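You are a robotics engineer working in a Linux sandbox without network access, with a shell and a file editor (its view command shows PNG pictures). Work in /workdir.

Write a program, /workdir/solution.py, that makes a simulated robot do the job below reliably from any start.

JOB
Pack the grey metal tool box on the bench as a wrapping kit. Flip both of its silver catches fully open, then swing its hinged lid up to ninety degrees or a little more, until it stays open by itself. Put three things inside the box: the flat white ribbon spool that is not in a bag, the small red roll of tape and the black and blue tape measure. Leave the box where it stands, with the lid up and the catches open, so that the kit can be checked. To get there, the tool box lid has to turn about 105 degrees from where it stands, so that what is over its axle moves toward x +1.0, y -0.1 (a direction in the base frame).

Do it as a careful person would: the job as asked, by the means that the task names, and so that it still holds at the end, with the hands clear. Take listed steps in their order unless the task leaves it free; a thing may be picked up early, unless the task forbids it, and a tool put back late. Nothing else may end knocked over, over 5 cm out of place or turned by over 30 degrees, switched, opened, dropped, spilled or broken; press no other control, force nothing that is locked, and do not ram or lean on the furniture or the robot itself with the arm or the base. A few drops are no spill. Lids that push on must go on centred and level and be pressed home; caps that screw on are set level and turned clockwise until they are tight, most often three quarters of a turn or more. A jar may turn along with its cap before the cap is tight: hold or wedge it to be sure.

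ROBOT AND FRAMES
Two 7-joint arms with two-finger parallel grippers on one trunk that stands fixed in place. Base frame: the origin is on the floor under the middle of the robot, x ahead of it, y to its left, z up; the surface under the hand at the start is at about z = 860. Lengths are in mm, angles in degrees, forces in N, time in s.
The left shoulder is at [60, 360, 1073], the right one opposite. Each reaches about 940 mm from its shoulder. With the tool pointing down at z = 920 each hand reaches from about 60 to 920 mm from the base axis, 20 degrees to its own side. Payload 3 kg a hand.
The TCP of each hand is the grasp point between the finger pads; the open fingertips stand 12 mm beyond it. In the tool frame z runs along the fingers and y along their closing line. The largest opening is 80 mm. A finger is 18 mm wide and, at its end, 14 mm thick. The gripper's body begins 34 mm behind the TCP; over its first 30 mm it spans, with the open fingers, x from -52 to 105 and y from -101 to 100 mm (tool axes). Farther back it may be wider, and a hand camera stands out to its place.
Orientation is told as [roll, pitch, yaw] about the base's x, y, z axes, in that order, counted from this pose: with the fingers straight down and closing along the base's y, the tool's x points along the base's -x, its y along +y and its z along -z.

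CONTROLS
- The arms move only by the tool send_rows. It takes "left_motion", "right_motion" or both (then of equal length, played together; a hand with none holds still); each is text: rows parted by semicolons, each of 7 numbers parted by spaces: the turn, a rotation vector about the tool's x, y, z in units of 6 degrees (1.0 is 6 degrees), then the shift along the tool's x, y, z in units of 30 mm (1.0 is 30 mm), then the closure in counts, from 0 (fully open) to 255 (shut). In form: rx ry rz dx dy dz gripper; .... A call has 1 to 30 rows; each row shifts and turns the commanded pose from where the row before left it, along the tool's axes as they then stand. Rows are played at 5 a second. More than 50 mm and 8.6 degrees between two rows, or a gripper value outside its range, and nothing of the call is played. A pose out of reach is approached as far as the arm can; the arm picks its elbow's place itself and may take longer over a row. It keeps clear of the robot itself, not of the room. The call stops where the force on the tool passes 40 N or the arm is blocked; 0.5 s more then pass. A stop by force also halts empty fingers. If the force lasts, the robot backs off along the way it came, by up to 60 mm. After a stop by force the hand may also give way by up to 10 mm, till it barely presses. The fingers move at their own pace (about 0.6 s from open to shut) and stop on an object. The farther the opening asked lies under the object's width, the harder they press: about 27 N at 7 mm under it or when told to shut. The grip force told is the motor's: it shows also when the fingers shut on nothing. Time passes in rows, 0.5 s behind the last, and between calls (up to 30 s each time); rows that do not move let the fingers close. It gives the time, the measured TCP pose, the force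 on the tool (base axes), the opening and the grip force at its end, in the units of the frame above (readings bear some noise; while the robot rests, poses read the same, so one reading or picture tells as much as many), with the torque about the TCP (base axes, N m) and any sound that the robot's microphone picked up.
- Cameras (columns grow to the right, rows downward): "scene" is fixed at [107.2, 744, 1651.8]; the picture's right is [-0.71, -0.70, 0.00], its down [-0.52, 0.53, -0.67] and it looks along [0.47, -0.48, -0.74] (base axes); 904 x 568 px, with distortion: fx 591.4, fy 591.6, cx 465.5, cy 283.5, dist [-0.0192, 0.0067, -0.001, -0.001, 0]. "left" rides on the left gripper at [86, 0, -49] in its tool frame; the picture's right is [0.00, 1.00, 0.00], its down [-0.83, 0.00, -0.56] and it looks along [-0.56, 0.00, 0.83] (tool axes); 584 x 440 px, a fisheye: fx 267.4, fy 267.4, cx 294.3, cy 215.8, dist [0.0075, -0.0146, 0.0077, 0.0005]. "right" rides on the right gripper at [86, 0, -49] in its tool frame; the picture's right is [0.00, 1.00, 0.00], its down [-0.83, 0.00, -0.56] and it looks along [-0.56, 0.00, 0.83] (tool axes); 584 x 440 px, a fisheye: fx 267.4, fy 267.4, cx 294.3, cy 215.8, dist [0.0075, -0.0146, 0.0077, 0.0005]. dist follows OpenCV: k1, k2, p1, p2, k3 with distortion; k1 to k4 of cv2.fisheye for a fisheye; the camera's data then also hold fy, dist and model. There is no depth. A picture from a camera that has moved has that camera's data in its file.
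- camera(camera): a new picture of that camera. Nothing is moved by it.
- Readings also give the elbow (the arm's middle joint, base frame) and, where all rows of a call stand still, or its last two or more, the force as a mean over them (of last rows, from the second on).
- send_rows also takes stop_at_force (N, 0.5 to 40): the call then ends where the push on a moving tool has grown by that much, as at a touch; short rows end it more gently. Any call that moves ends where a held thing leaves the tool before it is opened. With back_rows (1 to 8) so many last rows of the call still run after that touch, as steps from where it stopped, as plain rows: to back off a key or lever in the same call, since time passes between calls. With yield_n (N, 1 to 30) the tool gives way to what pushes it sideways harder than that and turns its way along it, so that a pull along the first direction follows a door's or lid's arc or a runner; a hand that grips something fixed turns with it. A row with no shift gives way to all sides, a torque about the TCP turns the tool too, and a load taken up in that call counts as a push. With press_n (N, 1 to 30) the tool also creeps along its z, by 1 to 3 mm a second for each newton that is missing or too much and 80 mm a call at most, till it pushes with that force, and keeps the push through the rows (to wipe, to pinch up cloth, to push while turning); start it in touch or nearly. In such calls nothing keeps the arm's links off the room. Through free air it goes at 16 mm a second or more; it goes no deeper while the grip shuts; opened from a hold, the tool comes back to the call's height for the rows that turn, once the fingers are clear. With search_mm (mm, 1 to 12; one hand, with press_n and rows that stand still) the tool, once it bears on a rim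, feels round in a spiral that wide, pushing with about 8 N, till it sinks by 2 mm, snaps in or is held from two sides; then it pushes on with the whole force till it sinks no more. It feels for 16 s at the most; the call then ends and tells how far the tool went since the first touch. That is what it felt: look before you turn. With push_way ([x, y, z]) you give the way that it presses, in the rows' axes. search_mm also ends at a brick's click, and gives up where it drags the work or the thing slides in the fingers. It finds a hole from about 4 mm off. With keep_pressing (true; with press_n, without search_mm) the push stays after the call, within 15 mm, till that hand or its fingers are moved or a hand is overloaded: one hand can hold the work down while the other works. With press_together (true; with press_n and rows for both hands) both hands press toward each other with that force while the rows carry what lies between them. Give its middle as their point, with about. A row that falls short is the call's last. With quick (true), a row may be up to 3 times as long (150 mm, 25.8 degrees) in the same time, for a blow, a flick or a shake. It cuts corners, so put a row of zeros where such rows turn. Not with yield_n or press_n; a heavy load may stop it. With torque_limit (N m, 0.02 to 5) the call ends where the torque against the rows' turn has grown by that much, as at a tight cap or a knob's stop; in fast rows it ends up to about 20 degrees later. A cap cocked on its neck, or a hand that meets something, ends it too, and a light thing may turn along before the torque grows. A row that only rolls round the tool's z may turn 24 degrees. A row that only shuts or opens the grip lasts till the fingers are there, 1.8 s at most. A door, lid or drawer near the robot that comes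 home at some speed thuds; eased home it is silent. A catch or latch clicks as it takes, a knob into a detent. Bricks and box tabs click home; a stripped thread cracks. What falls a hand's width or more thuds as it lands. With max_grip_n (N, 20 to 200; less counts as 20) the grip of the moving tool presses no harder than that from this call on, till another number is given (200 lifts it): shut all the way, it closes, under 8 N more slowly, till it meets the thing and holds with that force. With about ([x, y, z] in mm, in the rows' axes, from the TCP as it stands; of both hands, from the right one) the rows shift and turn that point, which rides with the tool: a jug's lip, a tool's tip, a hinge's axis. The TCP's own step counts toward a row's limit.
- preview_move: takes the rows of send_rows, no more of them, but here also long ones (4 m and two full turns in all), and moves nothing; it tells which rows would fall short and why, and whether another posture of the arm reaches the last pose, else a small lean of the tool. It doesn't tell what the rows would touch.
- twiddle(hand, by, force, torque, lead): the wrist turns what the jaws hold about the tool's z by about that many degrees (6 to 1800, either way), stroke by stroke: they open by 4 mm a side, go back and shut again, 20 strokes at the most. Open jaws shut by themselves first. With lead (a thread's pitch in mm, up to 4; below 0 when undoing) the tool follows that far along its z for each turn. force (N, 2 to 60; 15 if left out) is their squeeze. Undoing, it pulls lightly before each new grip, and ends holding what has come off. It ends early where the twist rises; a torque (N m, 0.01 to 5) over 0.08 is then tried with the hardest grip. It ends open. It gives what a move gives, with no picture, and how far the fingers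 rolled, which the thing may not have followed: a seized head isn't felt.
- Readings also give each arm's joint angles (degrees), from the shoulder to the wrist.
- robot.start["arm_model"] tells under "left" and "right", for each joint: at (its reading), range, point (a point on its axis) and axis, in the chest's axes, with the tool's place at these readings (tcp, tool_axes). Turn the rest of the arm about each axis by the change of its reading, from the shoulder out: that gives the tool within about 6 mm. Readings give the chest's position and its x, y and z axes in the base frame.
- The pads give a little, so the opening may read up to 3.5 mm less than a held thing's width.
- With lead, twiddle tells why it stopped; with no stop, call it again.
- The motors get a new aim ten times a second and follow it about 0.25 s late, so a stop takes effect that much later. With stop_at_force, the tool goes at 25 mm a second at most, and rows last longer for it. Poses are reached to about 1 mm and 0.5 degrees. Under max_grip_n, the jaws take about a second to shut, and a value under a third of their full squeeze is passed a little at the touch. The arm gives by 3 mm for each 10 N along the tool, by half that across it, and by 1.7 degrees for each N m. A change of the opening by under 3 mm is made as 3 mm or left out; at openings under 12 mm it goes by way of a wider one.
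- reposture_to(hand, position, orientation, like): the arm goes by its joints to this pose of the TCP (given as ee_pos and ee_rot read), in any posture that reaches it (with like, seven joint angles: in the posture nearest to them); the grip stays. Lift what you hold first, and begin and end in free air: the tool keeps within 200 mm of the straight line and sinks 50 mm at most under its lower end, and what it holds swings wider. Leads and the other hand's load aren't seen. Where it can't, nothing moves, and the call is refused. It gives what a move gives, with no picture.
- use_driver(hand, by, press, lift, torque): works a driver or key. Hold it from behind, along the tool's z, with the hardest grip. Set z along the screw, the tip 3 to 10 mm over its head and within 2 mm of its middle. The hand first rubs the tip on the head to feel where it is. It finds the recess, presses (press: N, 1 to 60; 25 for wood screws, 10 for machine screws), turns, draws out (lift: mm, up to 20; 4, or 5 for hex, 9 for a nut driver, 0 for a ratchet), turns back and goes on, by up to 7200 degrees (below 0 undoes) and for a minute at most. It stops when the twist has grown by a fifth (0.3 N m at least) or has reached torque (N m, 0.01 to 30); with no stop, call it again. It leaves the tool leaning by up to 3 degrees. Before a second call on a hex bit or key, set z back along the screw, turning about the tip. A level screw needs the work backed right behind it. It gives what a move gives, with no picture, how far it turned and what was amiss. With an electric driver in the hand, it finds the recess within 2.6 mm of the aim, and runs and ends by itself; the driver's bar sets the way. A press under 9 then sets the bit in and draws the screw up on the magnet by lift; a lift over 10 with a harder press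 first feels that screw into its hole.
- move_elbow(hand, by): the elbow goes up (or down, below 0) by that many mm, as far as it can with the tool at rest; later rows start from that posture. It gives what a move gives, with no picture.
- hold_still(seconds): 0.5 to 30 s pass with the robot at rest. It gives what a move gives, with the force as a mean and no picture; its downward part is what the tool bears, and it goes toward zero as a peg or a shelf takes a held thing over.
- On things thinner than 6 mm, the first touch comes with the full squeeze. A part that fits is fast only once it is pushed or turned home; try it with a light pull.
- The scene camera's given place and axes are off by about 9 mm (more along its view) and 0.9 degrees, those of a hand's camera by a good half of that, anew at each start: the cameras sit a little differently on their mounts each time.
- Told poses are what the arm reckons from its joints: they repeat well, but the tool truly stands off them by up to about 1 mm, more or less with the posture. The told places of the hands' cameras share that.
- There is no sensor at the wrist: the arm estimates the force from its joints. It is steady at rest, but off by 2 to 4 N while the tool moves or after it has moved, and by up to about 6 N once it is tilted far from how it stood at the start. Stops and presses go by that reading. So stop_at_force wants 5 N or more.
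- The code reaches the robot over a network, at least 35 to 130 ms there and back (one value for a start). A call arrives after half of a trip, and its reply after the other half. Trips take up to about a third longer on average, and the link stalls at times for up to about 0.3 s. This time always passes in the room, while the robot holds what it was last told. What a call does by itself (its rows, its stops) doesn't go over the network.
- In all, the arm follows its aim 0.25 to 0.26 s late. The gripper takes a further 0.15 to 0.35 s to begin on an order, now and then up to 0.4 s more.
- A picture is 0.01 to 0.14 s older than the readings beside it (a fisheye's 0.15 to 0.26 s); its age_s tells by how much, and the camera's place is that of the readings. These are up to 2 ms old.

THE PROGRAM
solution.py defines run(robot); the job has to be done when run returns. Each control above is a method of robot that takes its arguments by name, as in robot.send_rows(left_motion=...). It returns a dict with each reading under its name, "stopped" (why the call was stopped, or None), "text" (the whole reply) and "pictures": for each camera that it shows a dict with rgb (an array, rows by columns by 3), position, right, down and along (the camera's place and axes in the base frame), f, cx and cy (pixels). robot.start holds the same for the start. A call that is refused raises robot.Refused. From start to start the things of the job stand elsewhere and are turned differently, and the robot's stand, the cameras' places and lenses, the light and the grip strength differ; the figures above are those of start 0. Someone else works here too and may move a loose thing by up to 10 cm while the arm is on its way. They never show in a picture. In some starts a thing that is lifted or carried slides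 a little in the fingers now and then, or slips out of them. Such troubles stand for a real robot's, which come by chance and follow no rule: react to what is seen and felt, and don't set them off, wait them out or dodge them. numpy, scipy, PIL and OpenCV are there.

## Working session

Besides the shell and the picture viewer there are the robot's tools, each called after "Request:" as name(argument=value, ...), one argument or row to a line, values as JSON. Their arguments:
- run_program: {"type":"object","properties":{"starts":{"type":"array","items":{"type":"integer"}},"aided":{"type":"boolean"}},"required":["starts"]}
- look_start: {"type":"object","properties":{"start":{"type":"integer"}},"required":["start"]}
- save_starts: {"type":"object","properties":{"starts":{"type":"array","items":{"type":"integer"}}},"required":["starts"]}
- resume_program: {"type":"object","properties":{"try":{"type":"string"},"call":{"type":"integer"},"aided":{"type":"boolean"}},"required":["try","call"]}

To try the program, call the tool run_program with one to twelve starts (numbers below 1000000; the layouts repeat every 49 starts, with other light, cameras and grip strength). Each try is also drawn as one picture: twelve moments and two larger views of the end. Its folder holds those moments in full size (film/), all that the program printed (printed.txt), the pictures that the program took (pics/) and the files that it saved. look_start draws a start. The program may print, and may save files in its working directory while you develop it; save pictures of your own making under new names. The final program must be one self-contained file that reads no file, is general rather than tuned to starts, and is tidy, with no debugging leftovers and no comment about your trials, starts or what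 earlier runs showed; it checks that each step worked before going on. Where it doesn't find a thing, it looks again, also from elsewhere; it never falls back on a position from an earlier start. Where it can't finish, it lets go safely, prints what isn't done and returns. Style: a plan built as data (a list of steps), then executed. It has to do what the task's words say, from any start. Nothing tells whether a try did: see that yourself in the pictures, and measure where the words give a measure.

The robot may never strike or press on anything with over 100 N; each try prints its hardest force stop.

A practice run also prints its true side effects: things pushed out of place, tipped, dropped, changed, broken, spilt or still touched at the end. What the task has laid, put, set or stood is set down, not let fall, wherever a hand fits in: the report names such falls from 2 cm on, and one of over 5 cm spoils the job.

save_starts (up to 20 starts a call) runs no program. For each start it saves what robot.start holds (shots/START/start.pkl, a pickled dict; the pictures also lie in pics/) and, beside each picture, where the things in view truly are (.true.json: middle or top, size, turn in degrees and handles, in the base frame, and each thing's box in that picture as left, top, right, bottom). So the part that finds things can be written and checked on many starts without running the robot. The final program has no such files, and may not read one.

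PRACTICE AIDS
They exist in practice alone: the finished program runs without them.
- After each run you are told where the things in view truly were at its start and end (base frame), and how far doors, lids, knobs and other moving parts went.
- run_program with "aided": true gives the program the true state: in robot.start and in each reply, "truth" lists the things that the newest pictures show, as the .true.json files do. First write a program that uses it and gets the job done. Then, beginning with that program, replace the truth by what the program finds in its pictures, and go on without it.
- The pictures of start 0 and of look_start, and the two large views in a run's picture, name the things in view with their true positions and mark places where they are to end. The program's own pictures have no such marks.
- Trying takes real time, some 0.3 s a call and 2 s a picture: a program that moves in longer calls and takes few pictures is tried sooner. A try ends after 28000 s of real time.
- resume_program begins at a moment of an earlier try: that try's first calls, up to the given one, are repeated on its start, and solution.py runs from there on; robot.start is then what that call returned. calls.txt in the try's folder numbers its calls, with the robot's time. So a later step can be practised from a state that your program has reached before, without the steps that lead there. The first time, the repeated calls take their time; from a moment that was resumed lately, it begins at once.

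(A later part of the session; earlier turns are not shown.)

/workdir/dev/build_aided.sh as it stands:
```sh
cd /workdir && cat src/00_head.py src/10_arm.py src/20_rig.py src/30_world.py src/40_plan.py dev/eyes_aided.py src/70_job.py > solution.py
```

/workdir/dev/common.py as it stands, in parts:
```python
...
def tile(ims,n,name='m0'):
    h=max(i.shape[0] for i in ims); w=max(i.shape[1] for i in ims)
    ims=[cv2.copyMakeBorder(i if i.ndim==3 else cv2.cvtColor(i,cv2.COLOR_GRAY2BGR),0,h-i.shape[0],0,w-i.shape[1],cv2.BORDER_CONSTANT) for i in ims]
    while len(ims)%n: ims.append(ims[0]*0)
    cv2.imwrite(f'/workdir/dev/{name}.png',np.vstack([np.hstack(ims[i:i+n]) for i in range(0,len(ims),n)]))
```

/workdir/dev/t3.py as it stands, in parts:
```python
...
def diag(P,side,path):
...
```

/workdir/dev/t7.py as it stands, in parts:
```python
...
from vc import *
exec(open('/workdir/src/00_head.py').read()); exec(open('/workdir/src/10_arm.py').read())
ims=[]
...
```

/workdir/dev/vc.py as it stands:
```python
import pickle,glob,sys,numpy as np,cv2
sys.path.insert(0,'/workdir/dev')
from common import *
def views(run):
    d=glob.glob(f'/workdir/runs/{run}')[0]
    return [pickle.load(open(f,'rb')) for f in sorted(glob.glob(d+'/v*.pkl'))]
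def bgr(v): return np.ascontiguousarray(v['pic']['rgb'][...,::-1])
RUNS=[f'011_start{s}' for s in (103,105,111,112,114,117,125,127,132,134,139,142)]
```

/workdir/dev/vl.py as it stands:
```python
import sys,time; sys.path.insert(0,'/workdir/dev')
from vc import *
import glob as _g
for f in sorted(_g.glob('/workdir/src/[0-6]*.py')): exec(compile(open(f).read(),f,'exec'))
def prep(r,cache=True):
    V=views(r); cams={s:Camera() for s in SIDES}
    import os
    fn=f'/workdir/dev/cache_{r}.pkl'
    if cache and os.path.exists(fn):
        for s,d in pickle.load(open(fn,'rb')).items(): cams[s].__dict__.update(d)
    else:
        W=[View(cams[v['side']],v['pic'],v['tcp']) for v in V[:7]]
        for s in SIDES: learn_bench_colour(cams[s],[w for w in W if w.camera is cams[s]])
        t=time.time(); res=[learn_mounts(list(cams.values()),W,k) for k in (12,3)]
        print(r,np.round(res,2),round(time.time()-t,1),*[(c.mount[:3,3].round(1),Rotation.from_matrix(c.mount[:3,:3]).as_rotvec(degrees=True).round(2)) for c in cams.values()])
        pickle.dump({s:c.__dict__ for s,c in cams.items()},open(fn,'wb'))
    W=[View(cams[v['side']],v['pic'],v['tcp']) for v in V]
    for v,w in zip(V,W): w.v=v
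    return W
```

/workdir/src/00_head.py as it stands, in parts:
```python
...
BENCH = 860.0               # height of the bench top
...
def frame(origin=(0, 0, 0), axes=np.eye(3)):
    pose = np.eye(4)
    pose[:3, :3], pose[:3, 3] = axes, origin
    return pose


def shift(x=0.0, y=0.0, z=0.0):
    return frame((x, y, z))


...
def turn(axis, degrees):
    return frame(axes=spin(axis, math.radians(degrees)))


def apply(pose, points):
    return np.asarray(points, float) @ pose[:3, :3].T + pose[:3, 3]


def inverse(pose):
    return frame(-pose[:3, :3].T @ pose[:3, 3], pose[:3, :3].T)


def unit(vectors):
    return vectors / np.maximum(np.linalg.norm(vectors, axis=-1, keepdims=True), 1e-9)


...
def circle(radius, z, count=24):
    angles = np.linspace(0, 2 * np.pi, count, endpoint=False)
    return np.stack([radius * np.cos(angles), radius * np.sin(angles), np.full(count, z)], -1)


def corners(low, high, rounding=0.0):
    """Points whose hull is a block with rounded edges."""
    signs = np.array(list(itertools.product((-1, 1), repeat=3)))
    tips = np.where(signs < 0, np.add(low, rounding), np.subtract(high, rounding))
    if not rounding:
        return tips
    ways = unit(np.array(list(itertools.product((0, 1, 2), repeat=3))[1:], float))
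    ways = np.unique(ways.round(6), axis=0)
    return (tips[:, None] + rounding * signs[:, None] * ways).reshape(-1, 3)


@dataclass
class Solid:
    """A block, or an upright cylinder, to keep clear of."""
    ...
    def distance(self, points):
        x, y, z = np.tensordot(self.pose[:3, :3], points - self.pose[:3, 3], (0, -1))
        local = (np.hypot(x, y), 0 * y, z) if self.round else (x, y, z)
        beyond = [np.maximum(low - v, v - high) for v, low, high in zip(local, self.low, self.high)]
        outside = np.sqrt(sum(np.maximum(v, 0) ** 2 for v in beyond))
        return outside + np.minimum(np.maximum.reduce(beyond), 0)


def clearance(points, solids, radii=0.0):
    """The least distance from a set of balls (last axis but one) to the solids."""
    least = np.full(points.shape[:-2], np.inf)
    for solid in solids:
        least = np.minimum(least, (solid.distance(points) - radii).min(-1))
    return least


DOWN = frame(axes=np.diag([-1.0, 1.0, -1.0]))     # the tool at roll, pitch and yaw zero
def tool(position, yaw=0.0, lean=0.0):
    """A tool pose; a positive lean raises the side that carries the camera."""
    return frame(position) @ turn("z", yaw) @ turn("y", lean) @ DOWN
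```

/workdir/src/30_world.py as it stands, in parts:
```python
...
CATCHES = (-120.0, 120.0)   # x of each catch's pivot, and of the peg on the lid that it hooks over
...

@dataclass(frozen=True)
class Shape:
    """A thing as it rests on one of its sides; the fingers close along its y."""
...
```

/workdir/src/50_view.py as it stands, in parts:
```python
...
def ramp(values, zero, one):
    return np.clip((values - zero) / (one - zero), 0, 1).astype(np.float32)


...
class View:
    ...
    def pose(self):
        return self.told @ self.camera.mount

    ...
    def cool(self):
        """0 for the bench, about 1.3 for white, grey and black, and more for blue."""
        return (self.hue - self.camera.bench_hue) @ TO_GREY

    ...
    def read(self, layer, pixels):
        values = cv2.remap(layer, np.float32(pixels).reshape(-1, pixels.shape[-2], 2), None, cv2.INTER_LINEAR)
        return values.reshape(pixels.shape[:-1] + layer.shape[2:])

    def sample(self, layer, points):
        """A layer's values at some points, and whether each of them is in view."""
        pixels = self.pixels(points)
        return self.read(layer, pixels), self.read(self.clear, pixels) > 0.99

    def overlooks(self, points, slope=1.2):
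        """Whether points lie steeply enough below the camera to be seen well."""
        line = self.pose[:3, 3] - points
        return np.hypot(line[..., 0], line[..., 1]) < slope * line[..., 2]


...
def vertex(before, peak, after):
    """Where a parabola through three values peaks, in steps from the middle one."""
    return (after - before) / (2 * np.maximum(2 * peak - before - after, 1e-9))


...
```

View /workdir/dev/m0.png

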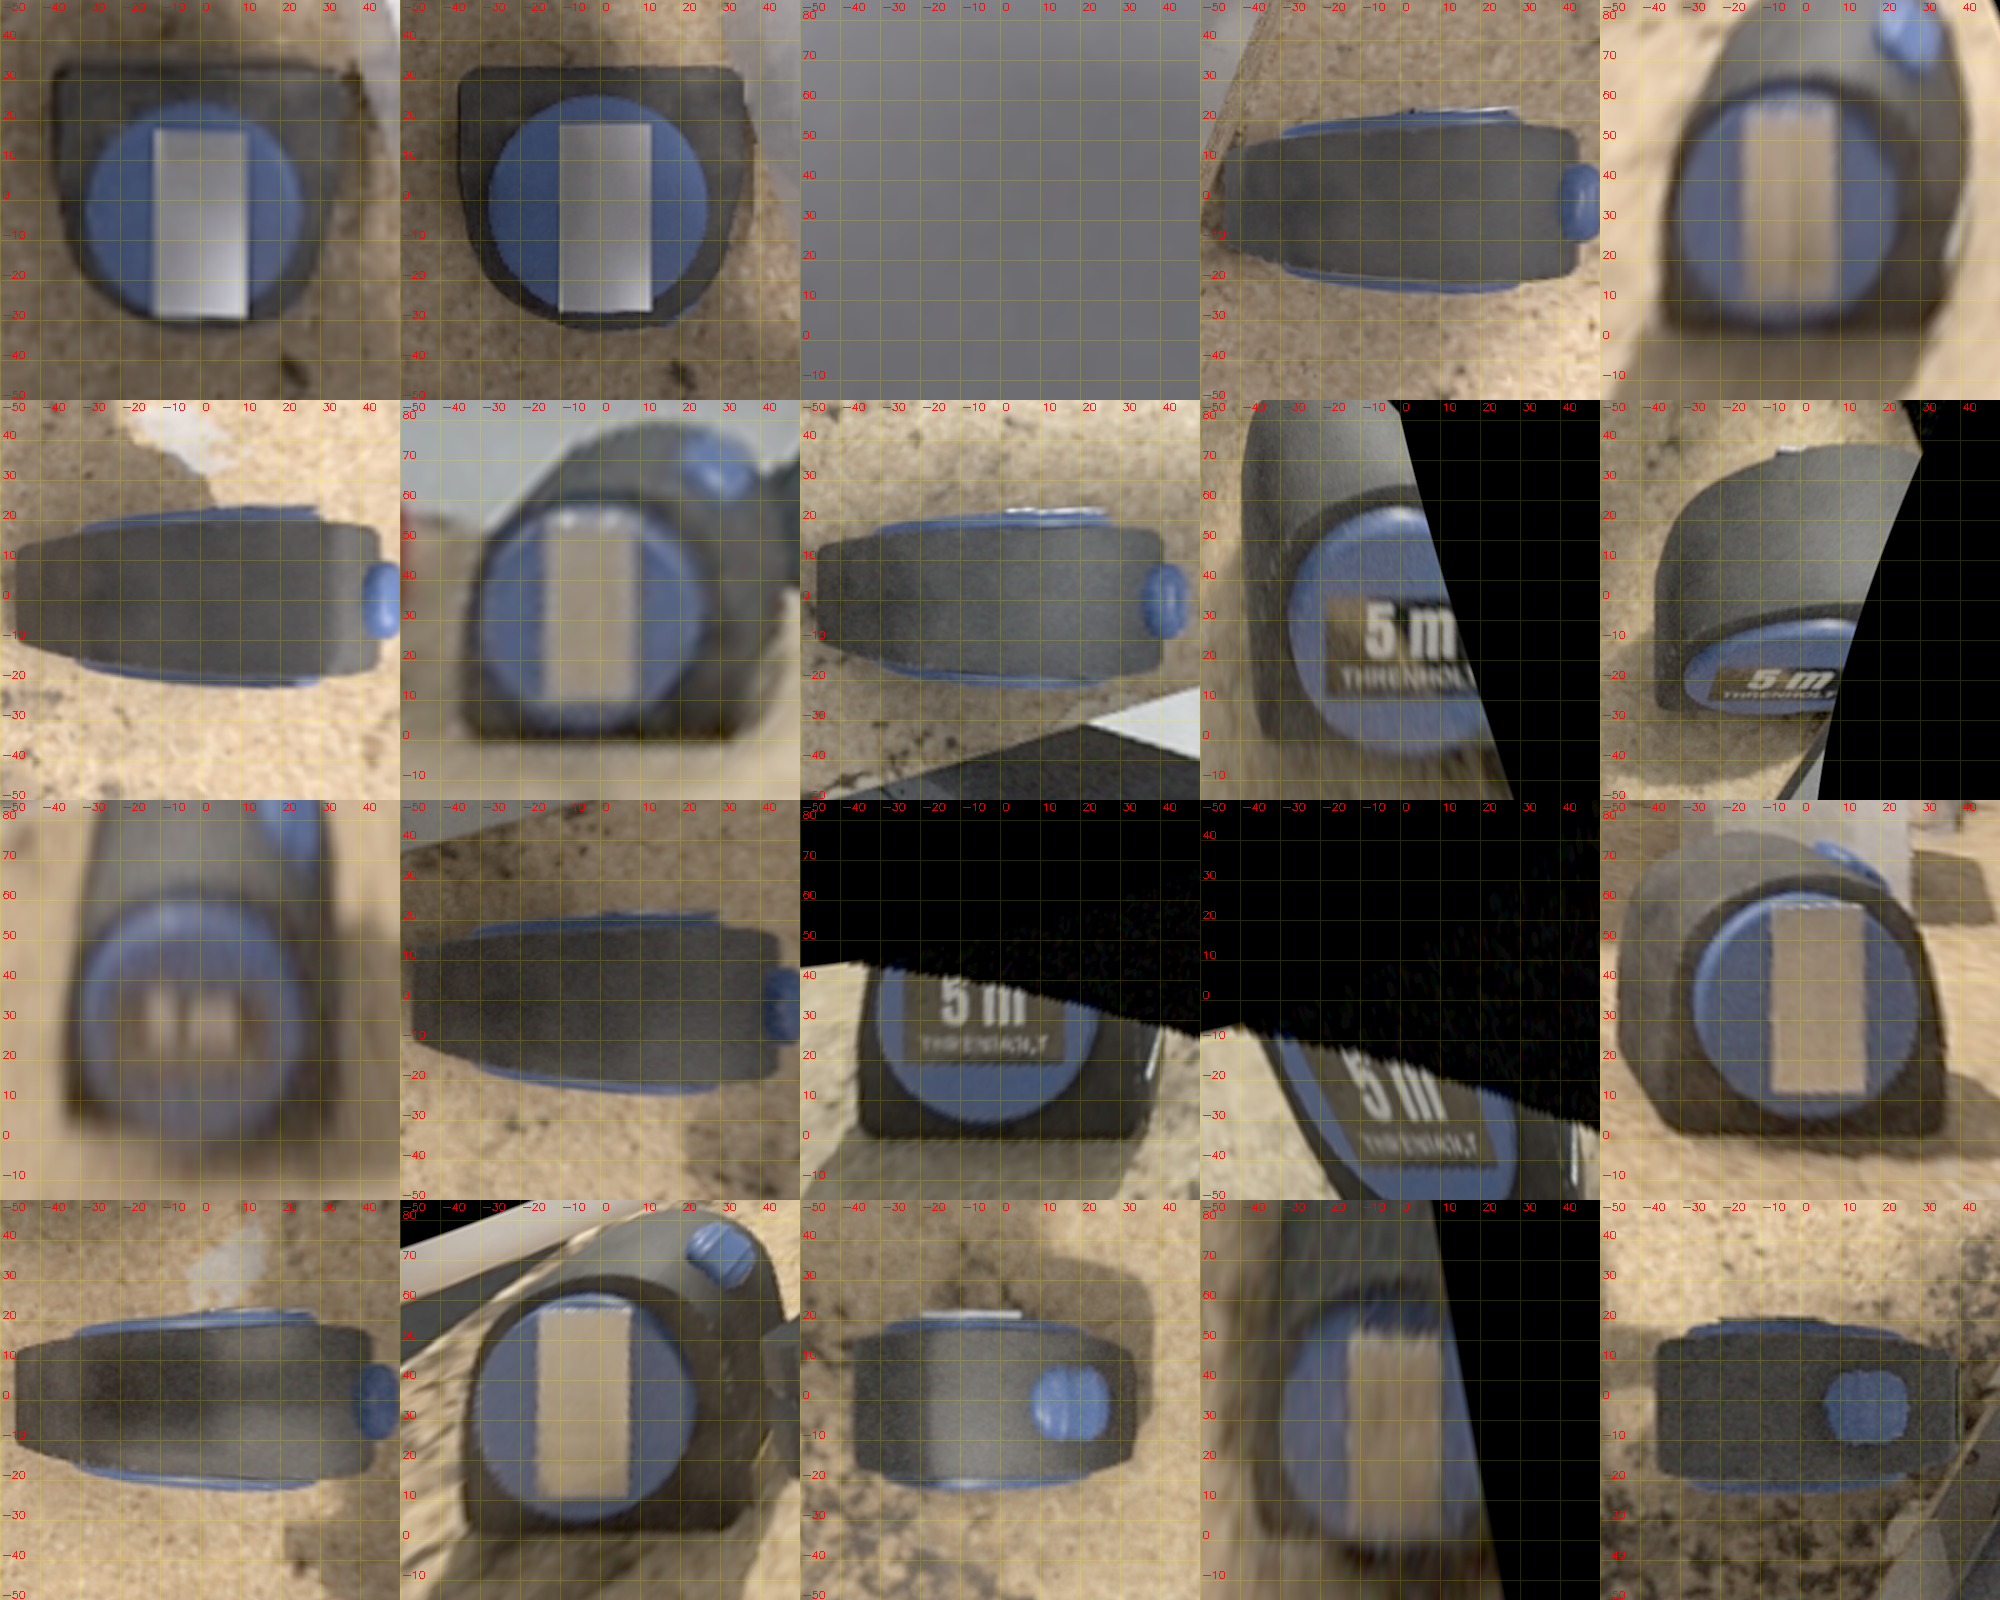

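```bash
cd /workdir && cat > dev/t12.py <<'E'
exec(open('/workdir/dev/vl.py').read())
np.set_printoptions(precision=2,suppress=True,linewidth=200)
from collections import defaultdict
S=defaultdict(list)
for r in RUNS:
    W=prep(r)
    for w in W:
        T=w.v['truth']; B=shift(*T['tool box']['centre'][:2],BENCH)@turn('z',T['tool box']['yaw'])
        def add(k,P):
            vals,ok=w.sample(np.dstack([w.cool,w.red,w.bright]),P[None])
            if ok.all() and w.overlooks(P,1.0).all(): S[k].append(np.median(vals[0],0))
        for n,rad in (('ribbon spool',50),('insulating tape',25),('tape measure',8)):
            if n not in w.v['now']: continue
            t=T[n]; P=circle(rad,t['foot_top_z'][1]-(8 if rad==8 else 0))+(*t['centre'][:2],0)
            inb=np.all(abs(apply(inverse(B),t['centre'])[:2])<(190,95))
            if inb and 'set_down' not in w.v['where']: continue
            if not inb and np.hypot(*(B[:2,3]-w.pose[:2,3]))<300 and np.hypot(*(t['centre'][:2]-w.pose[:2,3]))>200: continue
            add((n,bool(inb)),P)
        if T['tool box lid']['now']<5: add(('lid',0),apply(B,circle(60,142)))
        elif 'set_down' in w.v['where'] and np.hypot(*(B[:2,3]-w.pose[:2,3]))<200:
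            for x in (-150,-50,50,150): add(('floor',0),apply(B,circle(10,4)+(x,0,0)))
for k,v in S.items():
    v=np.array(v); print(k,len(v))
    for i,n in enumerate(('cool','red','bright')): print('   ',n,np.percentile(v[:,i],[0,3,25,50,75,97,100]))
E
python3 dev/t12.py
```

```text
('insulating tape', False) 76
    cool [-1.07 -1.04 -0.83 -0.69 -0.57 -0.37 -0.17]
    red [0.44 0.47 0.7  0.76 0.82 0.96 1.  ]
    bright [-1.63 -1.53 -1.19 -1.04 -0.72 -0.44 -0.34]
('tape measure', False) 105
    cool [0.86 0.87 0.91 0.92 0.94 1.11 1.27]
    red [-0.02 -0.01  0.    0.    0.01  0.01  0.02]
    bright [-1.67 -1.5  -1.12 -0.74 -0.6  -0.43 -0.08]
('ribbon spool', False) 35
    cool [0.98 0.98 1.   1.02 1.04 1.06 1.06]
    red [-0.02 -0.01 -0.   -0.    0.    0.    0.  ]
    bright [-0.29 -0.05  0.26  0.29  0.31  0.37  0.41]
('lid', 0) 46
    cool [1.16 1.17 1.19 1.21 1.23 1.27 1.28]
    red [-0.01 -0.01 -0.01 -0.01 -0.01 -0.   -0.  ]
    bright [-0.8  -0.65 -0.19 -0.09 -0.04  0.09  0.13]
('ribbon spool', True) 34
    cool [0.94 0.97 1.02 1.03 1.05 1.11 1.11]
    red [-0.02 -0.02 -0.   -0.    0.    0.01  0.01]
    bright [-0.54 -0.49  0.23  0.35  0.41  0.49  0.49]
('floor', 0) 132
    cool [0.01 0.35 1.02 1.09 1.18 1.27 1.49]
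    red [-0.02 -0.02 -0.01 -0.    0.    0.22  0.41]
    bright [-1.11 -0.9  -0.3   0.    0.35  0.48  0.51]
('insulating tape', True) 21
    cool [-0.89 -0.86 -0.73 -0.55 -0.32 -0.12 -0.07]
    red [0.54 0.54 0.62 0.73 0.81 0.85 0.87]
    bright [-0.74 -0.69 -0.59 -0.54 -0.44 -0.2  -0.18]
('tape measure', True) 10
    cool [0.89 0.89 0.91 0.91 0.93 1.04 1.08]
    red [-0.01 -0.    0.    0.    0.01  0.01  0.01]
    bright [-0.88 -0.83 -0.63 -0.57 -0.48 -0.16 -0.07]
```

```bash
cd /workdir && python3 - <<'E'
import re
p='src/00_head.py'; s=open(p).read()
s=s.replace('''        return outside + np.minimum(np.maximum.reduce(beyond), 0)

''','''        return outside + np.minimum(np.maximum.reduce(beyond), 0)

    def hides(self, eye, points):
        """Whether the block stands between an eye and each of some points."""
        start = apply(inverse(self.pose), eye)
        lines = apply(inverse(self.pose), points) - start + 1e-9
        near, far = (self.low - start) / lines, (self.high - start) / lines
        enter, leave = np.minimum(near, far).max(-1), np.maximum(near, far).min(-1)
        return (0 < enter) & (enter < np.minimum(leave, 1))

''')
open(p,'w').write(s)
p='src/50_view.py'; s=open(p).read()
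s=s.replace('about 1.3 for white','about 1 for white')
s=s.replace('''    def sample(self, layer, points):
        """A layer's values at some points, and whether each of them is in view."""
        pixels = self.pixels(points)
        return self.read(layer, pixels), self.read(self.clear, pixels) > 0.99
''','''    def sample(self, layer, points, solids=()):
        """A layer's values at some points, and whether each of them is in view."""
        pixels = self.pixels(points)
        seen = self.read(self.clear, pixels) > 0.99
        for solid in solids:
            seen[seen] = ~solid.hides(self.pose[:3, 3], points[seen])
        return self.read(layer, pixels), seen
''')
open(p,'w').write(s)
p='src/30_world.py'; s=open(p).read()
a=s.index('@dataclass(frozen=True)\nclass Shape'); b=s.index('@dataclass\nclass Place')
s=s[:a]+'''@dataclass(frozen=True, eq=False)
class Shape:
    """A thing as it rests on one of its sides; the fingers close along its y."""
    size: tuple
    round: bool
    width: float            # between the pads when it is held
    spread: float           # the opening with which the fingers come and go
    body: np.ndarray        # points whose hull is the part that the cameras look for
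    offset: float = 0.0     # from its middle to the TCP, along the closing line
    waist: float = 0.0      # height of the TCP, if not as low as the fingers allow

    def bounds(self):
        length, width, height = self.size
        return (-length / 2, -width / 2, 0), (length / 2, width / 2, height)

    def points(self):
        return cylinder(self.size[0] / 2, 0, self.size[2]) if self.round else corners(*self.bounds())

    def grips(self):
        """Ways to hold it: the tool's lean, and the tool's pose in its frame."""
        for lean in (0, 8, 15, 22, 29, 36, 43):
            tips = 12 * math.cos(math.radians(lean)) + 9 * math.sin(math.radians(lean))
            lowest = tips + max(3, lean / 3 - 4)
            for y in {self.offset, -self.offset}:
                yield lean, tool((0, y, max(self.waist, lowest)), 0, lean)


@dataclass(frozen=True, eq=False)
class Thing:
    name: str
    shapes: tuple           # the usual one first
    berth: float            # how far from the box's middle it should be stowed


# The tape measure on its side: a case with a flat foot and a round top, and a disc on each face.
CASE = np.vstack([[(side * x, y - 33, z) for side in (-1, 1) for z in (3, 33) for x, y in
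                   ((35, 0), (35, 12), (33, 35), (30, 46), (24, 56), (14, 63), (0, 66))], cylinder(27, 0, 36)])
UPRIGHT = turn("x", 90) @ shift(z=-18)

SPOOL = Thing("ribbon spool", berth=108, shapes=(
    Shape((135, 135, 23), True, 52, 68, circle(67.5, 23, 48), offset=41),))
ROLL = Thing("roll of tape", berth=76, shapes=(
    Shape((62, 62, 19), True, 62, 80, cylinder(31, 0, 19)),
    Shape((62, 19, 62), False, 19, 50, apply(shift(z=31) @ turn("x", 90), cylinder(31, -9.5, 9.5)), waist=42)))
MEASURE = Thing("tape measure", berth=0, shapes=(
    Shape((72, 32, 67), False, 32, 62, apply(shift(z=33) @ UPRIGHT, CASE), waist=47),
    Shape((72, 66, 32), False, 66, 80, CASE - (0, 0, 2))))
THINGS = (SPOOL, ROLL, MEASURE)


'''+s[b:]
open(p,'w').write(s)
p='src/00_head.py'; s=open(p).read()
s=s.replace('''def corners(low''','''def cylinder(radius, low, high):
    return np.vstack([circle(radius, low), circle(radius, high)])


def corners(low''')
open(p,'w').write(s)
E
cat > src/55_fit.py <<'E'

# ---------------------------------------------------------------- fitting outlines to pictures

def outline(view, body, count=72):
    """Points round the outline of a convex body in a view, their pixels, and the way out at each."""
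    lines = body - view.pose[:3, 3]
    ring = body[cv2.convexHull(np.float32(lines[:, :2] / np.minimum(lines[:, 2:], -10)), returnPoints=False)[:, 0]]
    ring = np.vstack([ring, ring[:1]])
    run = np.cumsum([0, *np.linalg.norm(np.diff(unit(ring - view.pose[:3, 3]), axis=0), axis=-1)])
    marks = (np.arange(count) + np.array([[0.5], [0.6]])) * run[-1] / count
    points, ahead = np.stack([np.interp(marks, run, values) for values in ring.T], -1)
    pixels = view.pixels(points)
    normals = unit((view.pixels(ahead) - pixels)[:, ::-1] * (1, -1))
    return points, pixels, normals * np.sign(((pixels - pixels.mean(0)) * normals).sum())


def edges(view, layer, pixels, normals, reach):
    """How far out from each pixel a layer falls most steeply, by how much, and whether that is in view."""
    steps = np.arange(-round(2 * reach) - 4, round(2 * reach) + 5) / 2
    rays = pixels[:, None] + steps[:, None] * normals[:, None]
    profile, clear = view.read(layer, rays), view.read(view.clear, rays) > 0.99
    falls = (profile[:, :-6] - profile[:, 6:]) * (clear[:, :-6] & clear[:, 6:])
    steps, rows = steps[3:-3], np.arange(len(pixels))
    best = 1 + (falls * (1 - 0.3 * (steps / reach) ** 2))[:, 1:-1].argmax(1)
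    before, fall, after = (falls[rows, best + k] for k in (-1, 0, 1))
    return steps[best] + np.clip(vertex(before, fall, after), -1, 1) / 2, fall, clear[:, clear.shape[1] // 2]


@dataclass
class Fit:
    pose: np.ndarray
    support: float      # the share of the outline in view that lies on an edge
    seen: float         # the share of the outline that is in view, summed over the views


def fit_outline(views, layers, body, pose, reaches, solids=(), count=72):
    """Slide and turn a body on its level until its outlines lie where the views' layers fall.

    The edges are sought within each of the reaches in turn.
    """
    nudges, swelling, support, seen = (shift(1), shift(0, 1), turn("z", 1)), 0.0, 0.0, 0.0
    for reach in reaches:
        found = []
        for view, layer in zip(views, layers):
            points, pixels, normals = outline(view, apply(pose, body), count)
            scale = view.focal[0] / np.linalg.norm(points - view.pose[:3, 3], axis=-1)
            offsets, falls, clear = edges(view, layer, pixels, normals, max(2.5, reach * scale.mean()))
            clear &= view.sample(layer, points[None], solids)[1][0]
            local = apply(inverse(pose), points)
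            effects = [((view.pixels(apply(pose @ nudge, local)) - pixels) * normals).sum(-1) for nudge in nudges]
            slack = np.maximum(0.8, scale)
            columns = [*effects, np.ones(count), offsets]
            found.append(np.column_stack([np.transpose(columns) / slack[:, None], ramp(falls, 0.15, 0.5)])[clear])
        found = np.vstack(found)
        if len(found) < count / 4:
            return Fit(pose, 0.0, 0.0)
        effects, offsets, strength = found[:, :4], found[:, 4], found[:, 5]
        change, stiffness = np.array([0, 0, 0, swelling]), np.diag([0.02, 0.02, 0.02, count / 8])
        for tolerance in np.geomspace(max(reach / 2, 1), 0.8, 6):
            weighted = effects.T * strength / (1 + ((offsets - effects @ change) / tolerance) ** 2)
            change = np.linalg.solve(weighted @ effects + stiffness, weighted @ offsets)
        pose, swelling = pose @ shift(*change[:2]) @ turn("z", change[2]), change[3]
        support, seen = np.mean(strength * ramp(abs(offsets - effects @ change), 2.5, 1.2)), len(found) / count
    return Fit(pose, support, seen)


def peaks(scores, count, apart):
    """The cells of the highest scores, some cells apart from each other."""
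    scores = scores.copy()
    for _ in range(count):
        i, j = np.unravel_index(scores.argmax(), scores.shape)
        if scores[i, j] <= 0:
            return
        yield i, j
        scores[max(i - apart, 0):i + apart + 1, max(j - apart, 0):j + apart + 1] = 0
E
cat > dev/t13.py <<'E'
exec(open('/workdir/dev/vl.py').read())
np.set_printoptions(precision=2,suppress=True,linewidth=200)
def tb(w):
    T=w.v['truth']; return shift(*T['tool box']['centre'][:2],BENCH)@turn('z',T['tool box']['yaw'])
def err(a,b):
    d=inverse(a)@b; return np.array([d[0,3],d[1,3],math.degrees(math.atan2(d[1,0],d[0,0]))])
if __name__=='__main__':
  WW=[prep(r) for r in RUNS]
  print(WW[0][0].v['truth']['tool box'],WW[0][0].v['truth']['left tool box catch'])
  for rd,hi in ((4,1.2),(6,1.2),(8,1.2),(6,1.0)):
    BODY=np.vstack([corners((-190,-95,0),(190,95,120),0.0),corners((-190,-95,110),(190,95,142),rd)])
    E=[];E1=[]
    for W in WW:
        B=tb(W[0]); L=[ramp(w.cool,0.0,hi) for w in W[:14]]
        f=fit_outline(W[:9],L,BODY,B@shift(8,-6)@turn('z',3),(20,8,3,3),count=160)
        f2=fit_outline(W[7:9],L[7:9],BODY,f.pose,(6,3,3),count=160)
        one=[fit_outline([W[i]],[L[i]],BODY,f.pose,(6,3,3),count=160) for i in (7,8,9,11,13)]
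        if rd==6 and hi==1.2: print(err(B,f.pose),round(f.support,2),err(B,f2.pose),round(f2.support,2),*[(err(f2.pose,o.pose)) for o in one],np.array([o.support for o in one]))
        E.append([*err(B,f.pose),f.support,*err(B,f2.pose),f2.support]); E1.append([err(B,o.pose) for o in one])
    print(rd,hi,np.sqrt((np.array(E)**2).mean(0)),np.array(E1).mean(0).ravel(),np.array(E1).std(0).ravel())
E
python3 dev/t13.py
```

```text
{'name': 'tool box', 'centre': [559.0, -277.0, 920.0], 'size': [380.0, 190.0, 120.0], 'yaw': 17.0, 'tilt': 0, 'foot_top_z': [860.0, 980.0]} {'name': 'left tool box catch', 'centre': [468.0, -413.0, 980.0], 'handles': [[468.0, -421.0, 985.0]], 'moves': 'turns', 'axis': [0.29, -0.96, 0.0], 'pivot': [473.0, -407.0, 962.0], 'now': 0.0, 'shut_open': [0.0, 80.0]}
4 1.2 [0.98 1.4  0.49 0.49 0.9  2.5  1.18 0.39] [ 0.62 -3.79 -0.07 -0.18  3.45  0.07  0.13 -0.38 -0.06 -0.32 -0.5  -0.02  0.22  1.32 -0.02] [1.4  1.08 0.53 0.64 1.03 0.43 0.77 1.41 0.3  1.15 0.84 0.33 0.46 1.76 0.36]
[ 0.1  -1.93 -0.8 ] 0.46 [-0.68 -2.59 -1.64] 0.39 [-0.49 -2.5   0.84] [-2.72  6.41  0.65] [0.29 2.09 1.41] [1.47 1.59 1.25] [0.46 1.93 1.35] [0.42 0.44 0.86 0.76 0.91]
[ 0.26  2.38 -0.07] 0.39 [ 1.9   2.19 -0.3 ] 0.27 [ 1.17 -7.75 -1.12] [-0.51  2.98  1.18] [-1.04 -1.64  0.66] [-0.73 -2.42  0.6 ] [-0.39 -2.7   0.48] [0.31 0.44 0.83 0.78 0.72]
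[1.34 2.75 0.12] 0.53 [ 0.98  5.07 -0.17] 0.4 [ 1.17 -6.81  0.27] [-0.77  0.49  0.11] [-0.11 -3.72 -0.06] [-0.43 -4.29  0.17] [-0.81 -3.38  0.12] [0.55 0.69 0.88 0.91 0.83]
[-2.12  0.69 -0.94] 0.38 [-0.3  -0.25 -2.77] 0.39 [ 0.   -4.45  2.63] [1.11 4.69 2.61] [ 0.7  -0.09  2.46] [-0.15 -0.03  2.42] [-0.16  0.6   2.5 ] [0.55 0.37 0.85 0.86 0.85]
[-0.8   0.25  0.07] 0.41 [-0.39  4.54 -0.  ] 0.31 [-2.84 -7.52 -0.1 ] [-0.19  0.19 -0.04] [-0.94 -6.2  -0.23] [-1.12 -5.4  -0.22] [ 0.99 -0.81  0.05] [0.3  0.56 0.72 0.71 0.53]
[-2.7   1.79 -1.11] 0.37 [ 0.15 -0.35 -2.69] 0.38 [-0.06 -4.44  2.64] [1.04 4.54 2.37] [0.58 0.56 2.27] [0.34 0.51 2.27] [0.07 1.01 2.32] [0.58 0.39 0.88 0.86 0.87]
[2.63 0.46 0.08] 0.42 [0.06 0.66 0.31] 0.36 [ 0.37 -3.35  0.17] [-0.53  4.61  0.19] [-0.35  0.55  0.19] [-0.35  0.24  0.36] [0.26 4.48 0.17] [0.39 0.56 0.92 0.92 0.6 ]
[-0.29 -0.76  0.35] 0.48 [-0.03 -3.8   0.63] 0.38 [-0.45 -0.4   0.2 ] [ 0.21  8.21 -0.28] [-0.46 -0.9  -0.48] [-1.61  1.27 -0.58] [ 0.01  7.97 -0.23] [0.57 0.55 0.62 0.52 0.52]
[ 0.32 -1.74  0.26] 0.46 [-0.58 -0.67  1.98] 0.36 [ 1.5  -4.6  -1.52] [-0.52  3.88 -1.57] [ 1.02 -0.29 -1.78] [ 1.49 -0.03 -1.75] [ 1.35  0.04 -1.77] [0.58 0.65 0.88 0.86 0.89]
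[ 0.95 -1.17 -0.21] 0.47 [ 2.35 -1.9  -0.94] 0.34 [ 1.63 -1.56  0.51] [-1.1   4.54  1.58] [-4.68  2.38  0.77] [-1.84  1.1   0.51] [-2.3   5.29  0.36] [0.39 0.57 0.71 0.61 0.48]
[-0.75 -2.17 -0.24] 0.48 [-1.32 -2.54  1.62] 0.32 [ 0.71 -2.82 -1.58] [ 2.32  5.36 -2.3 ] [ 0.69  1.83 -2.  ] [ 1.86  2.14 -1.89] [ 1.47  2.31 -1.96] [0.51 0.55 0.82 0.8  0.86]
[ 0.48 -1.14  0.08] 0.57 [ 0.23 -4.09 -0.04] 0.4 [ 0.56 -0.62  0.18] [-1.39  6.38  0.2 ] [0.62 4.12 0.19] [-3.67  1.99  0.44] [-0.95  6.47  0.3 ] [0.67 0.52 0.5  0.49 0.53]
6 1.2 [1.39 1.63 0.51 0.45 1.04 2.89 1.46 0.36] [ 0.44 -4.21 -0.07 -0.03  4.05  0.06 -0.11 -0.41 -0.05 -0.2  -0.58 -0.04  0.2   1.63 -0.03] [1.86 1.16 0.58 1.33 1.04 0.52 0.95 1.54 0.29 1.31 0.97 0.35 0.55 1.99 0.33]
8 1.2 [2.05 1.91 0.52 0.42 1.67 3.72 1.86 0.33] [ 0.64 -4.67 -0.06 -0.03  4.61  0.13 -0.48 -0.55 -0.03 -0.09 -0.74 -0.09 -0.04  1.9  -0.05] [2.7  1.26 0.66 1.77 1.05 0.48 1.2  1.66 0.31 1.79 1.09 0.37 0.96 2.31 0.3 ]
6 1.0 [2.22 2.08 0.63 0.46 1.35 3.2  1.79 0.35] [ 0.59 -4.46 -0.04 -0.26  4.31 -0.08 -0.21 -0.53 -0.05 -0.17 -0.76 -0.06  0.05  1.78 -0.03] [2.38 1.24 0.59 1.43 1.02 0.43 0.99 1.6  0.3  1.5  1.14 0.38 0.83 2.24 0.28]
```

```bash
cd /workdir && cat > dev/t14.py <<'E'
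exec(open('/workdir/dev/t13.py').read().split("if __name__")[0])
def draw(w,P,im,s,col=(0,0,255),o=(0,0)):
    for u in w.pixels(P): cv2.circle(im,(int((u[0]-o[0]+.5)*s),int((u[1]-o[1]+.5)*s)),1,col,-1)
if __name__=='__main__':
  ims=[]
  BODY=np.vstack([corners((-190,-95,0),(190,95,120),0.0),corners((-190,-95,110),(190,95,142),4)])
  for r,i in (('011_start112',8),('011_start105',7)):
    w=prep(r)[i]; B=tb(w)
    for im in (bgr(w.v),cv2.applyColorMap((ramp(w.cool,-0.5,1.5)*255).astype(np.uint8),cv2.COLORMAP_TURBO)):
        im=cv2.resize(im[110:340,90:500],None,fx=2.4,fy=2.4,interpolation=cv2.INTER_CUBIC)
        draw(w,outline(w,apply(B,BODY),160)[0],im,2.4,(255,0,255),o=(90,110)); ims.append(im)
  tile(ims,2)
E
python3 dev/t14.py
```

```text
(no output)
```

View /workdir/dev/m0.png

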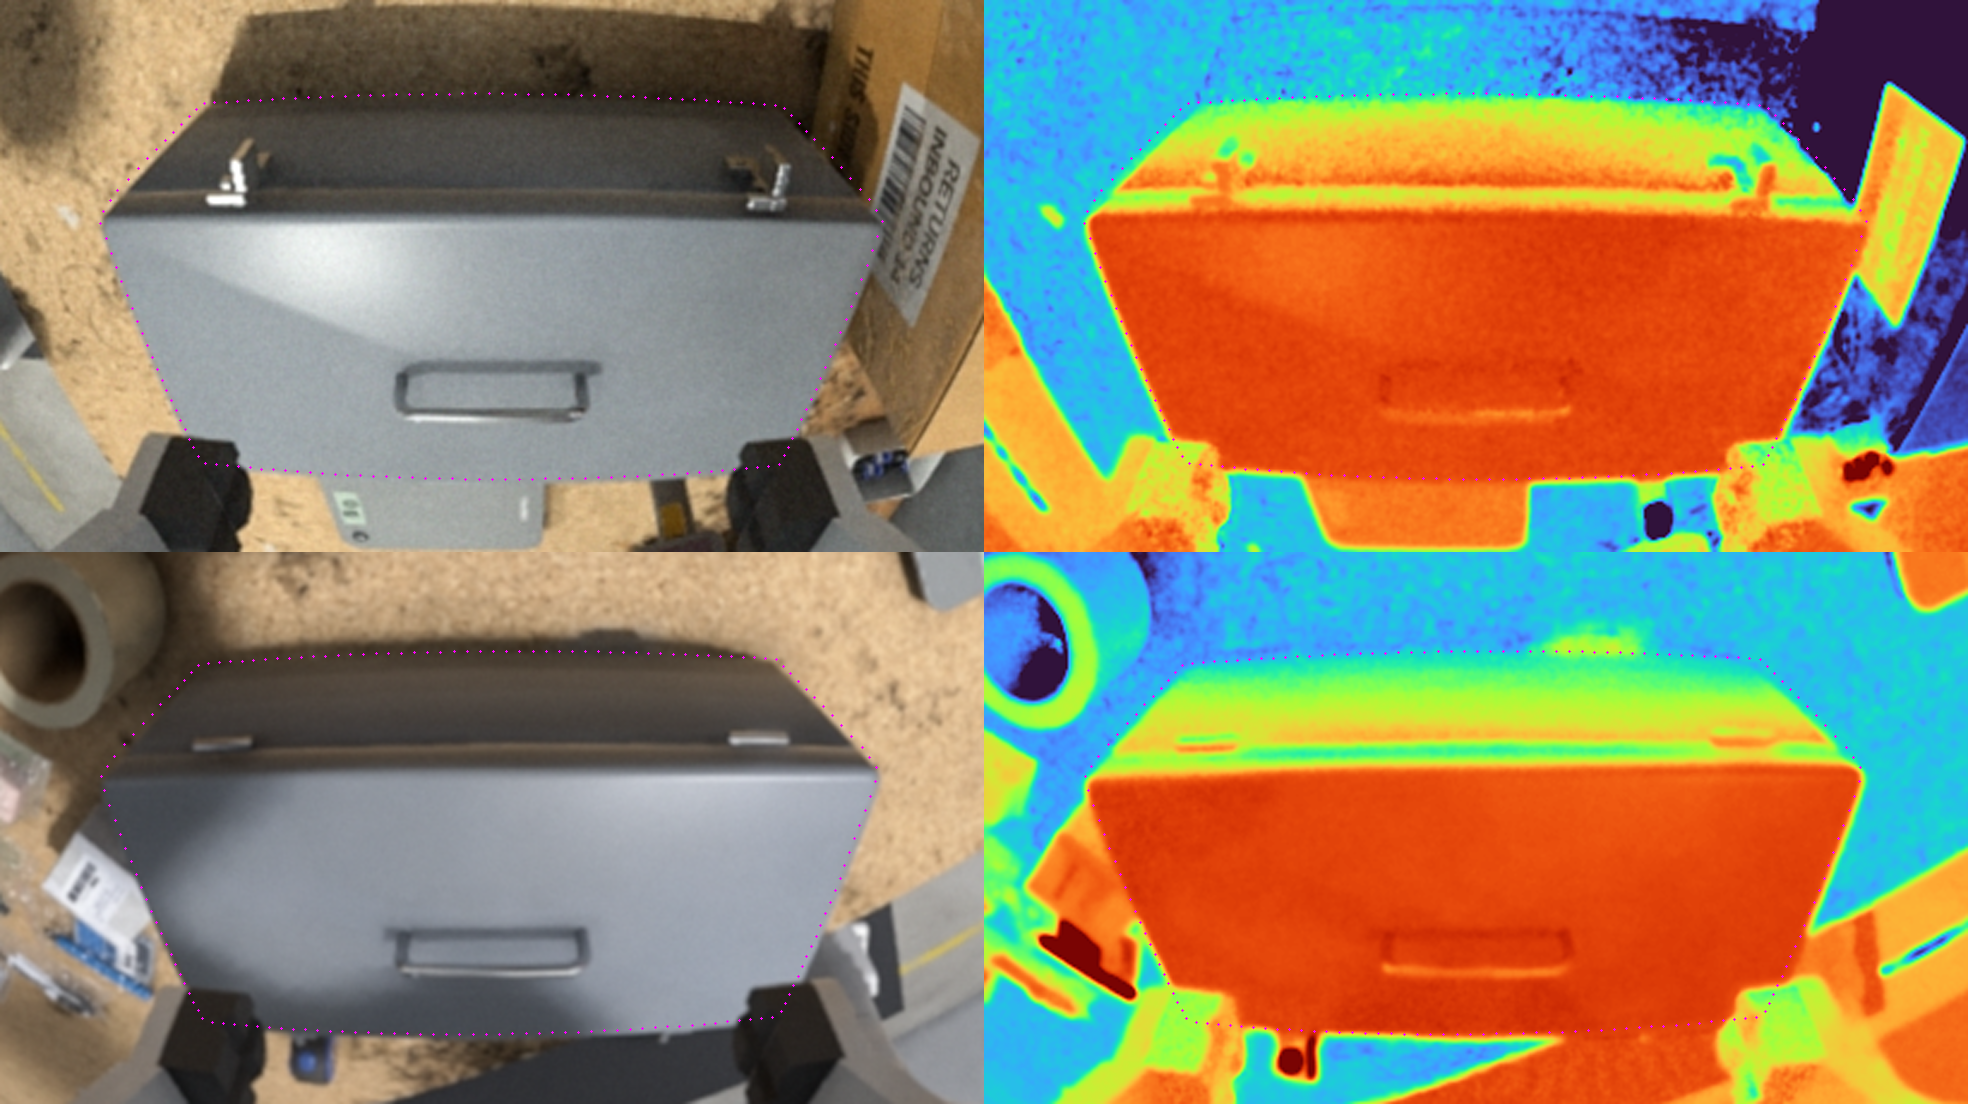

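```bash
cd /workdir && cat > dev/t15.py <<'E'
exec(open('/workdir/dev/t13.py').read().split("if __name__")[0])
WW=[prep(r) for r in RUNS]
for z,g,hi in ((140,0,1.25),(142,0,1.25),(140,-1,1.25),(142,-1,1.25),(138,0,1.25),(141,-.5,1.4)):
    BODY=corners((-190-g,-95-g,z),(190+g,95+g,z))
    E=[];E1=[]
    for W in WW:
        B=tb(W[0]); L=[ramp(w.cool,0.0,hi) for w in W[:14]]
        f=fit_outline(W[:7],L,BODY,B@shift(8,-6)@turn('z',3),(20,8,3,3),count=160)
        f2=fit_outline(W[:9],L,BODY,f.pose,(6,3,3),count=160)
        one=[fit_outline([W[i]],[L[i]],BODY,f2.pose,(6,3,3),count=160) for i in (7,8,9,11,13)]
        if z==140 and g==0: print(err(B,f.pose),round(f.support,2),err(B,f2.pose),round(f2.support,2),*[(err(f2.pose,o.pose)) for o in one],np.array([o.support for o in one]))
        E.append([*err(B,f.pose),f.support,*err(B,f2.pose),f2.support]); E1.append([err(B,o.pose) for o in one])
    print(z,g,hi,np.sqrt((np.array(E)**2).mean(0)),np.array(E1).mean(0).ravel(),np.array(E1).std(0).ravel())
print('open')
for z,g in ((120,0),(120,-1),(119,0)):
    BODY=corners((-190-g,-95-g,z),(190+g,95+g,z)); E=[]
    for W in WW:
        for w in W[14:]:
            B=tb(w)
            if w is W[14] or 'set_down' in w.v['where'] and 'shift_aside' not in w.v['where']:
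                f=fit_outline([w],[ramp(w.cool,0,1.25)],BODY,B@shift(2,-2),(6,3,3),count=160)
                E.append([w is W[14],*err(B,f.pose),f.support,f.seen])
    E=np.array(E)
    for k in (1,0): e=E[E[:,0]==k,1:]; print(z,g,k,e.mean(0),e.std(0),abs(e).max(0),e[:,3].min())
E
python3 dev/t15.py
```

```text
[-0.16 -1.02 -0.43] 0.66 [-0.23 -1.   -0.42] 0.59 [-0.11 -2.09 -0.36] [-1.38  2.13  0.06] [0.58 0.67 0.13] [0.24 0.17 0.11] [ 0.39 -0.01  0.14] [0.44 0.55 0.91 0.82 0.91]
[ 0.67 -1.12 -0.19] 0.57 [ 0.81 -0.99 -0.15] 0.54 [1.81 1.13 0.68] [-0.43  1.63 -0.19] [0.26 1.87 0.49] [-0.34  1.03  0.53] [-0.15  0.95  0.34] [0.43 0.51 0.82 0.82 0.74]
[-0.38  1.23 -0.15] 0.64 [ 0.05  1.08 -0.19] 0.58 [ 1.76 -0.9   0.1 ] [0.33 2.39 0.41] [ 1.2   0.27 -0.06] [ 0.15 -0.28  0.21] [0.39 0.28 0.13] [0.51 0.48 0.86 0.89 0.81]
[-1.01 -0.03 -0.39] 0.52 [-0.58  0.21 -0.49] 0.48 [ 0.48 -0.31 -1.11] [ 0.17  1.42 -0.1 ] [ 0.71 -0.46  0.13] [-0.29 -0.47  0.21] [-0.15 -0.13  0.19] [0.47 0.38 0.87 0.84 0.84]
[-0.35 -1.02 -0.  ] 0.64 [ 0.28 -1.05  0.06] 0.54 [-1.11 -0.98 -0.05] [0.81 4.07 0.19] [-0.11  0.33 -0.28] [-1.28  0.38 -0.18] [-0.08  3.85 -0.06] [0.34 0.45 0.72 0.73 0.45]
[-0.84  0.93 -0.4 ] 0.59 [-0.59  1.   -0.35] 0.55 [ 1.18 -2.7  -0.28] [0.03 0.31 0.16] [ 1.15 -0.95 -0.12] [ 0.59 -0.77  0.06] [ 0.57 -0.65 -0.05] [0.45 0.51 0.88 0.87 0.85]
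[0.68 0.29 0.39] 0.65 [0.55 0.09 0.39] 0.59 [ 0.58 -1.13  0.14] [-0.9   1.38 -0.08] [-0.5   1.2   0.08] [-1.32  0.89  0.33] [0.72 2.58 0.32] [0.47 0.5  0.93 0.93 0.5 ]
[1.44 1.18 0.36] 0.51 [1.06 1.34 0.3 ] 0.48 [-0.16 -3.24  0.26] [-0.41  1.69  0.03] [-1.82 -3.57 -0.29] [-2.86  0.47  0.13] [-0.71  1.59  0.08] [0.44 0.5  0.38 0.54 0.48]
[ 1.03 -0.19  0.41] 0.6 [ 0.69 -0.16  0.4 ] 0.57 [-0.34 -2.82 -0.41] [-1.64  0.88  0.28] [ 0.09 -0.7  -0.23] [-0.05 -0.52 -0.17] [ 0.28 -0.48 -0.18] [0.48 0.59 0.87 0.84 0.86]
[ 0.5  -0.88 -0.37] 0.61 [ 0.42 -0.92 -0.35] 0.54 [1.87 0.07 0.15] [-1.77 -1.35  0.75] [-2.09  1.25  0.21] [-0.42  0.42  0.12] [-1.43  1.79 -0.36] [0.34 0.47 0.71 0.61 0.39]
[ 0.07 -0.03 -0.3 ] 0.6 [-0.14  0.04 -0.36] 0.53 [-0.95 -3.65 -0.49] [-1.    0.28 -0.03] [-0.12 -0.74 -0.01] [ 0.31 -0.39  0.06] [ 0.45 -0.31  0.06] [0.36 0.49 0.83 0.79 0.85]
[ 0.42 -1.06 -0.04] 0.63 [ 0.3  -0.99 -0.06] 0.57 [ 0.2  -2.2   0.46] [-0.86  1.42  0.43] [-0.08  0.8   0.27] [ 1.61 -0.34  0.16] [-0.32  1.89  0.53] [0.45 0.42 0.51 0.38 0.42]
140 0 1.25 [0.74 0.87 0.32 0.6  0.55 0.86 0.32 0.55] [ 0.65 -1.68 -0.18 -0.37  1.24  0.06  0.16 -0.12 -0.08 -0.09 -0.07  0.03  0.21  0.83 -0.01] [1.13 1.29 0.64 0.8  1.47 0.39 0.76 0.96 0.29 0.91 0.85 0.33 0.6  1.3  0.4 ]
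142 0 1.25 [0.76 1.03 0.33 0.58 0.61 0.94 0.36 0.54] [ 0.71  0.03 -0.11 -0.44 -0.49  0.06  0.38 -0.05 -0.04  0.14 -0.06  0.05  0.22 -0.23 -0.01] [0.91 1.25 0.64 1.01 1.38 0.39 0.65 0.64 0.31 1.15 1.07 0.32 0.7  0.94 0.38]
140 -1 1.25 [0.73 0.89 0.32 0.6  0.53 0.86 0.32 0.55] [ 0.62 -1.68 -0.19 -0.31  1.42  0.02  0.   -0.43 -0.07  0.4  -0.43 -0.04  0.31  0.8  -0.05] [1.33 1.58 0.62 0.72 1.29 0.49 0.83 1.13 0.3  1.21 1.03 0.35 0.49 1.45 0.35]
142 -1 1.25 [0.89 1.06 0.32 0.58 0.65 0.97 0.35 0.53] [ 0.74  0.09 -0.11 -0.37 -0.49  0.05  0.26 -0.31 -0.04  0.54 -0.42 -0.01  0.26 -0.22  0.  ] [0.94 1.43 0.68 0.89 1.35 0.45 0.68 0.72 0.3  1.28 1.29 0.34 0.49 0.85 0.4 ]
138 0 1.25 [1.02 0.97 0.33 0.6  0.83 1.01 0.33 0.51] [ 0.47 -3.41 -0.23 -0.27  3.16  0.02 -0.17 -0.3  -0.1  -0.18 -0.11 -0.01  0.31  1.89 -0.06] [1.86 1.39 0.59 0.7  1.32 0.41 1.05 1.7  0.3  1.28 0.74 0.34 0.62 2.22 0.35]
141 -0.5 1.4 [0.7  0.94 0.32 0.56 0.53 0.9  0.35 0.52] [ 0.66 -0.9  -0.17 -0.39  0.68  0.08  0.21 -0.22 -0.06  0.23 -0.24  0.01  0.24  0.33 -0.01] [1.03 1.45 0.67 0.87 1.36 0.51 0.67 0.76 0.29 1.07 1.03 0.33 0.5  1.05 0.4 ]
open
120 0 1 [ 0.41 -0.69  0.17  0.45  0.87] [2.69 2.35 0.25 0.07 0.05] [8.09 5.1  0.54 0.61 1.  ] 0.32959334952756764
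120 0 0 [ 0.27 -0.49 -0.02  0.74  0.97] [0.91 0.95 0.2  0.14 0.06] [2.14 2.23 0.45 0.91 1.  ] 0.3925455947118152
120 -1 1 [ 0.29 -0.56  0.2   0.45  0.87] [2.81 2.74 0.22 0.07 0.05] [9.08 6.11 0.55 0.61 1.  ] 0.33219341915100814
120 -1 0 [ 0.35 -0.36 -0.03  0.74  0.97] [1.01 0.89 0.21 0.15 0.05] [2.91 1.96 0.44 0.91 1.  ] 0.3970769419165966
119 0 1 [ 0.29 -0.06  0.18  0.45  0.87] [2.68 2.44 0.22 0.07 0.05] [8.48 5.3  0.46 0.61 1.  ] 0.3306152930483222
119 0 0 [ 0.25 -0.54 -0.02  0.74  0.97] [0.88 0.84 0.2  0.14 0.05] [2.27 2.22 0.42 0.91 1.  ] 0.40552037028140037
```

```bash
cd /workdir && cat > dev/t16.py <<'E'
exec(open('/workdir/dev/t13.py').read().split("if __name__")[0])
ims=[]
for r in RUNS[:8]:
    W=prep(r)
    for i in (7,8,12,14):
      for x in CATCHES:
        w=W[i]; B=tb(w)@turn('z',180*(i==7))
        c=w.pixels(apply(B,(x,-105,110))).round().astype(int)
        im=bgr(w.v)[c[1]-24:c[1]+24,c[0]-32:c[0]+32]
        im=cv2.resize((255*(im/255.)**0.7).astype(np.uint8),None,fx=3.8,fy=3.8,interpolation=cv2.INTER_CUBIC)
        ims.append(im)
tile(ims,8)
E
python3 dev/t16.py
```

```text
(no output)
```

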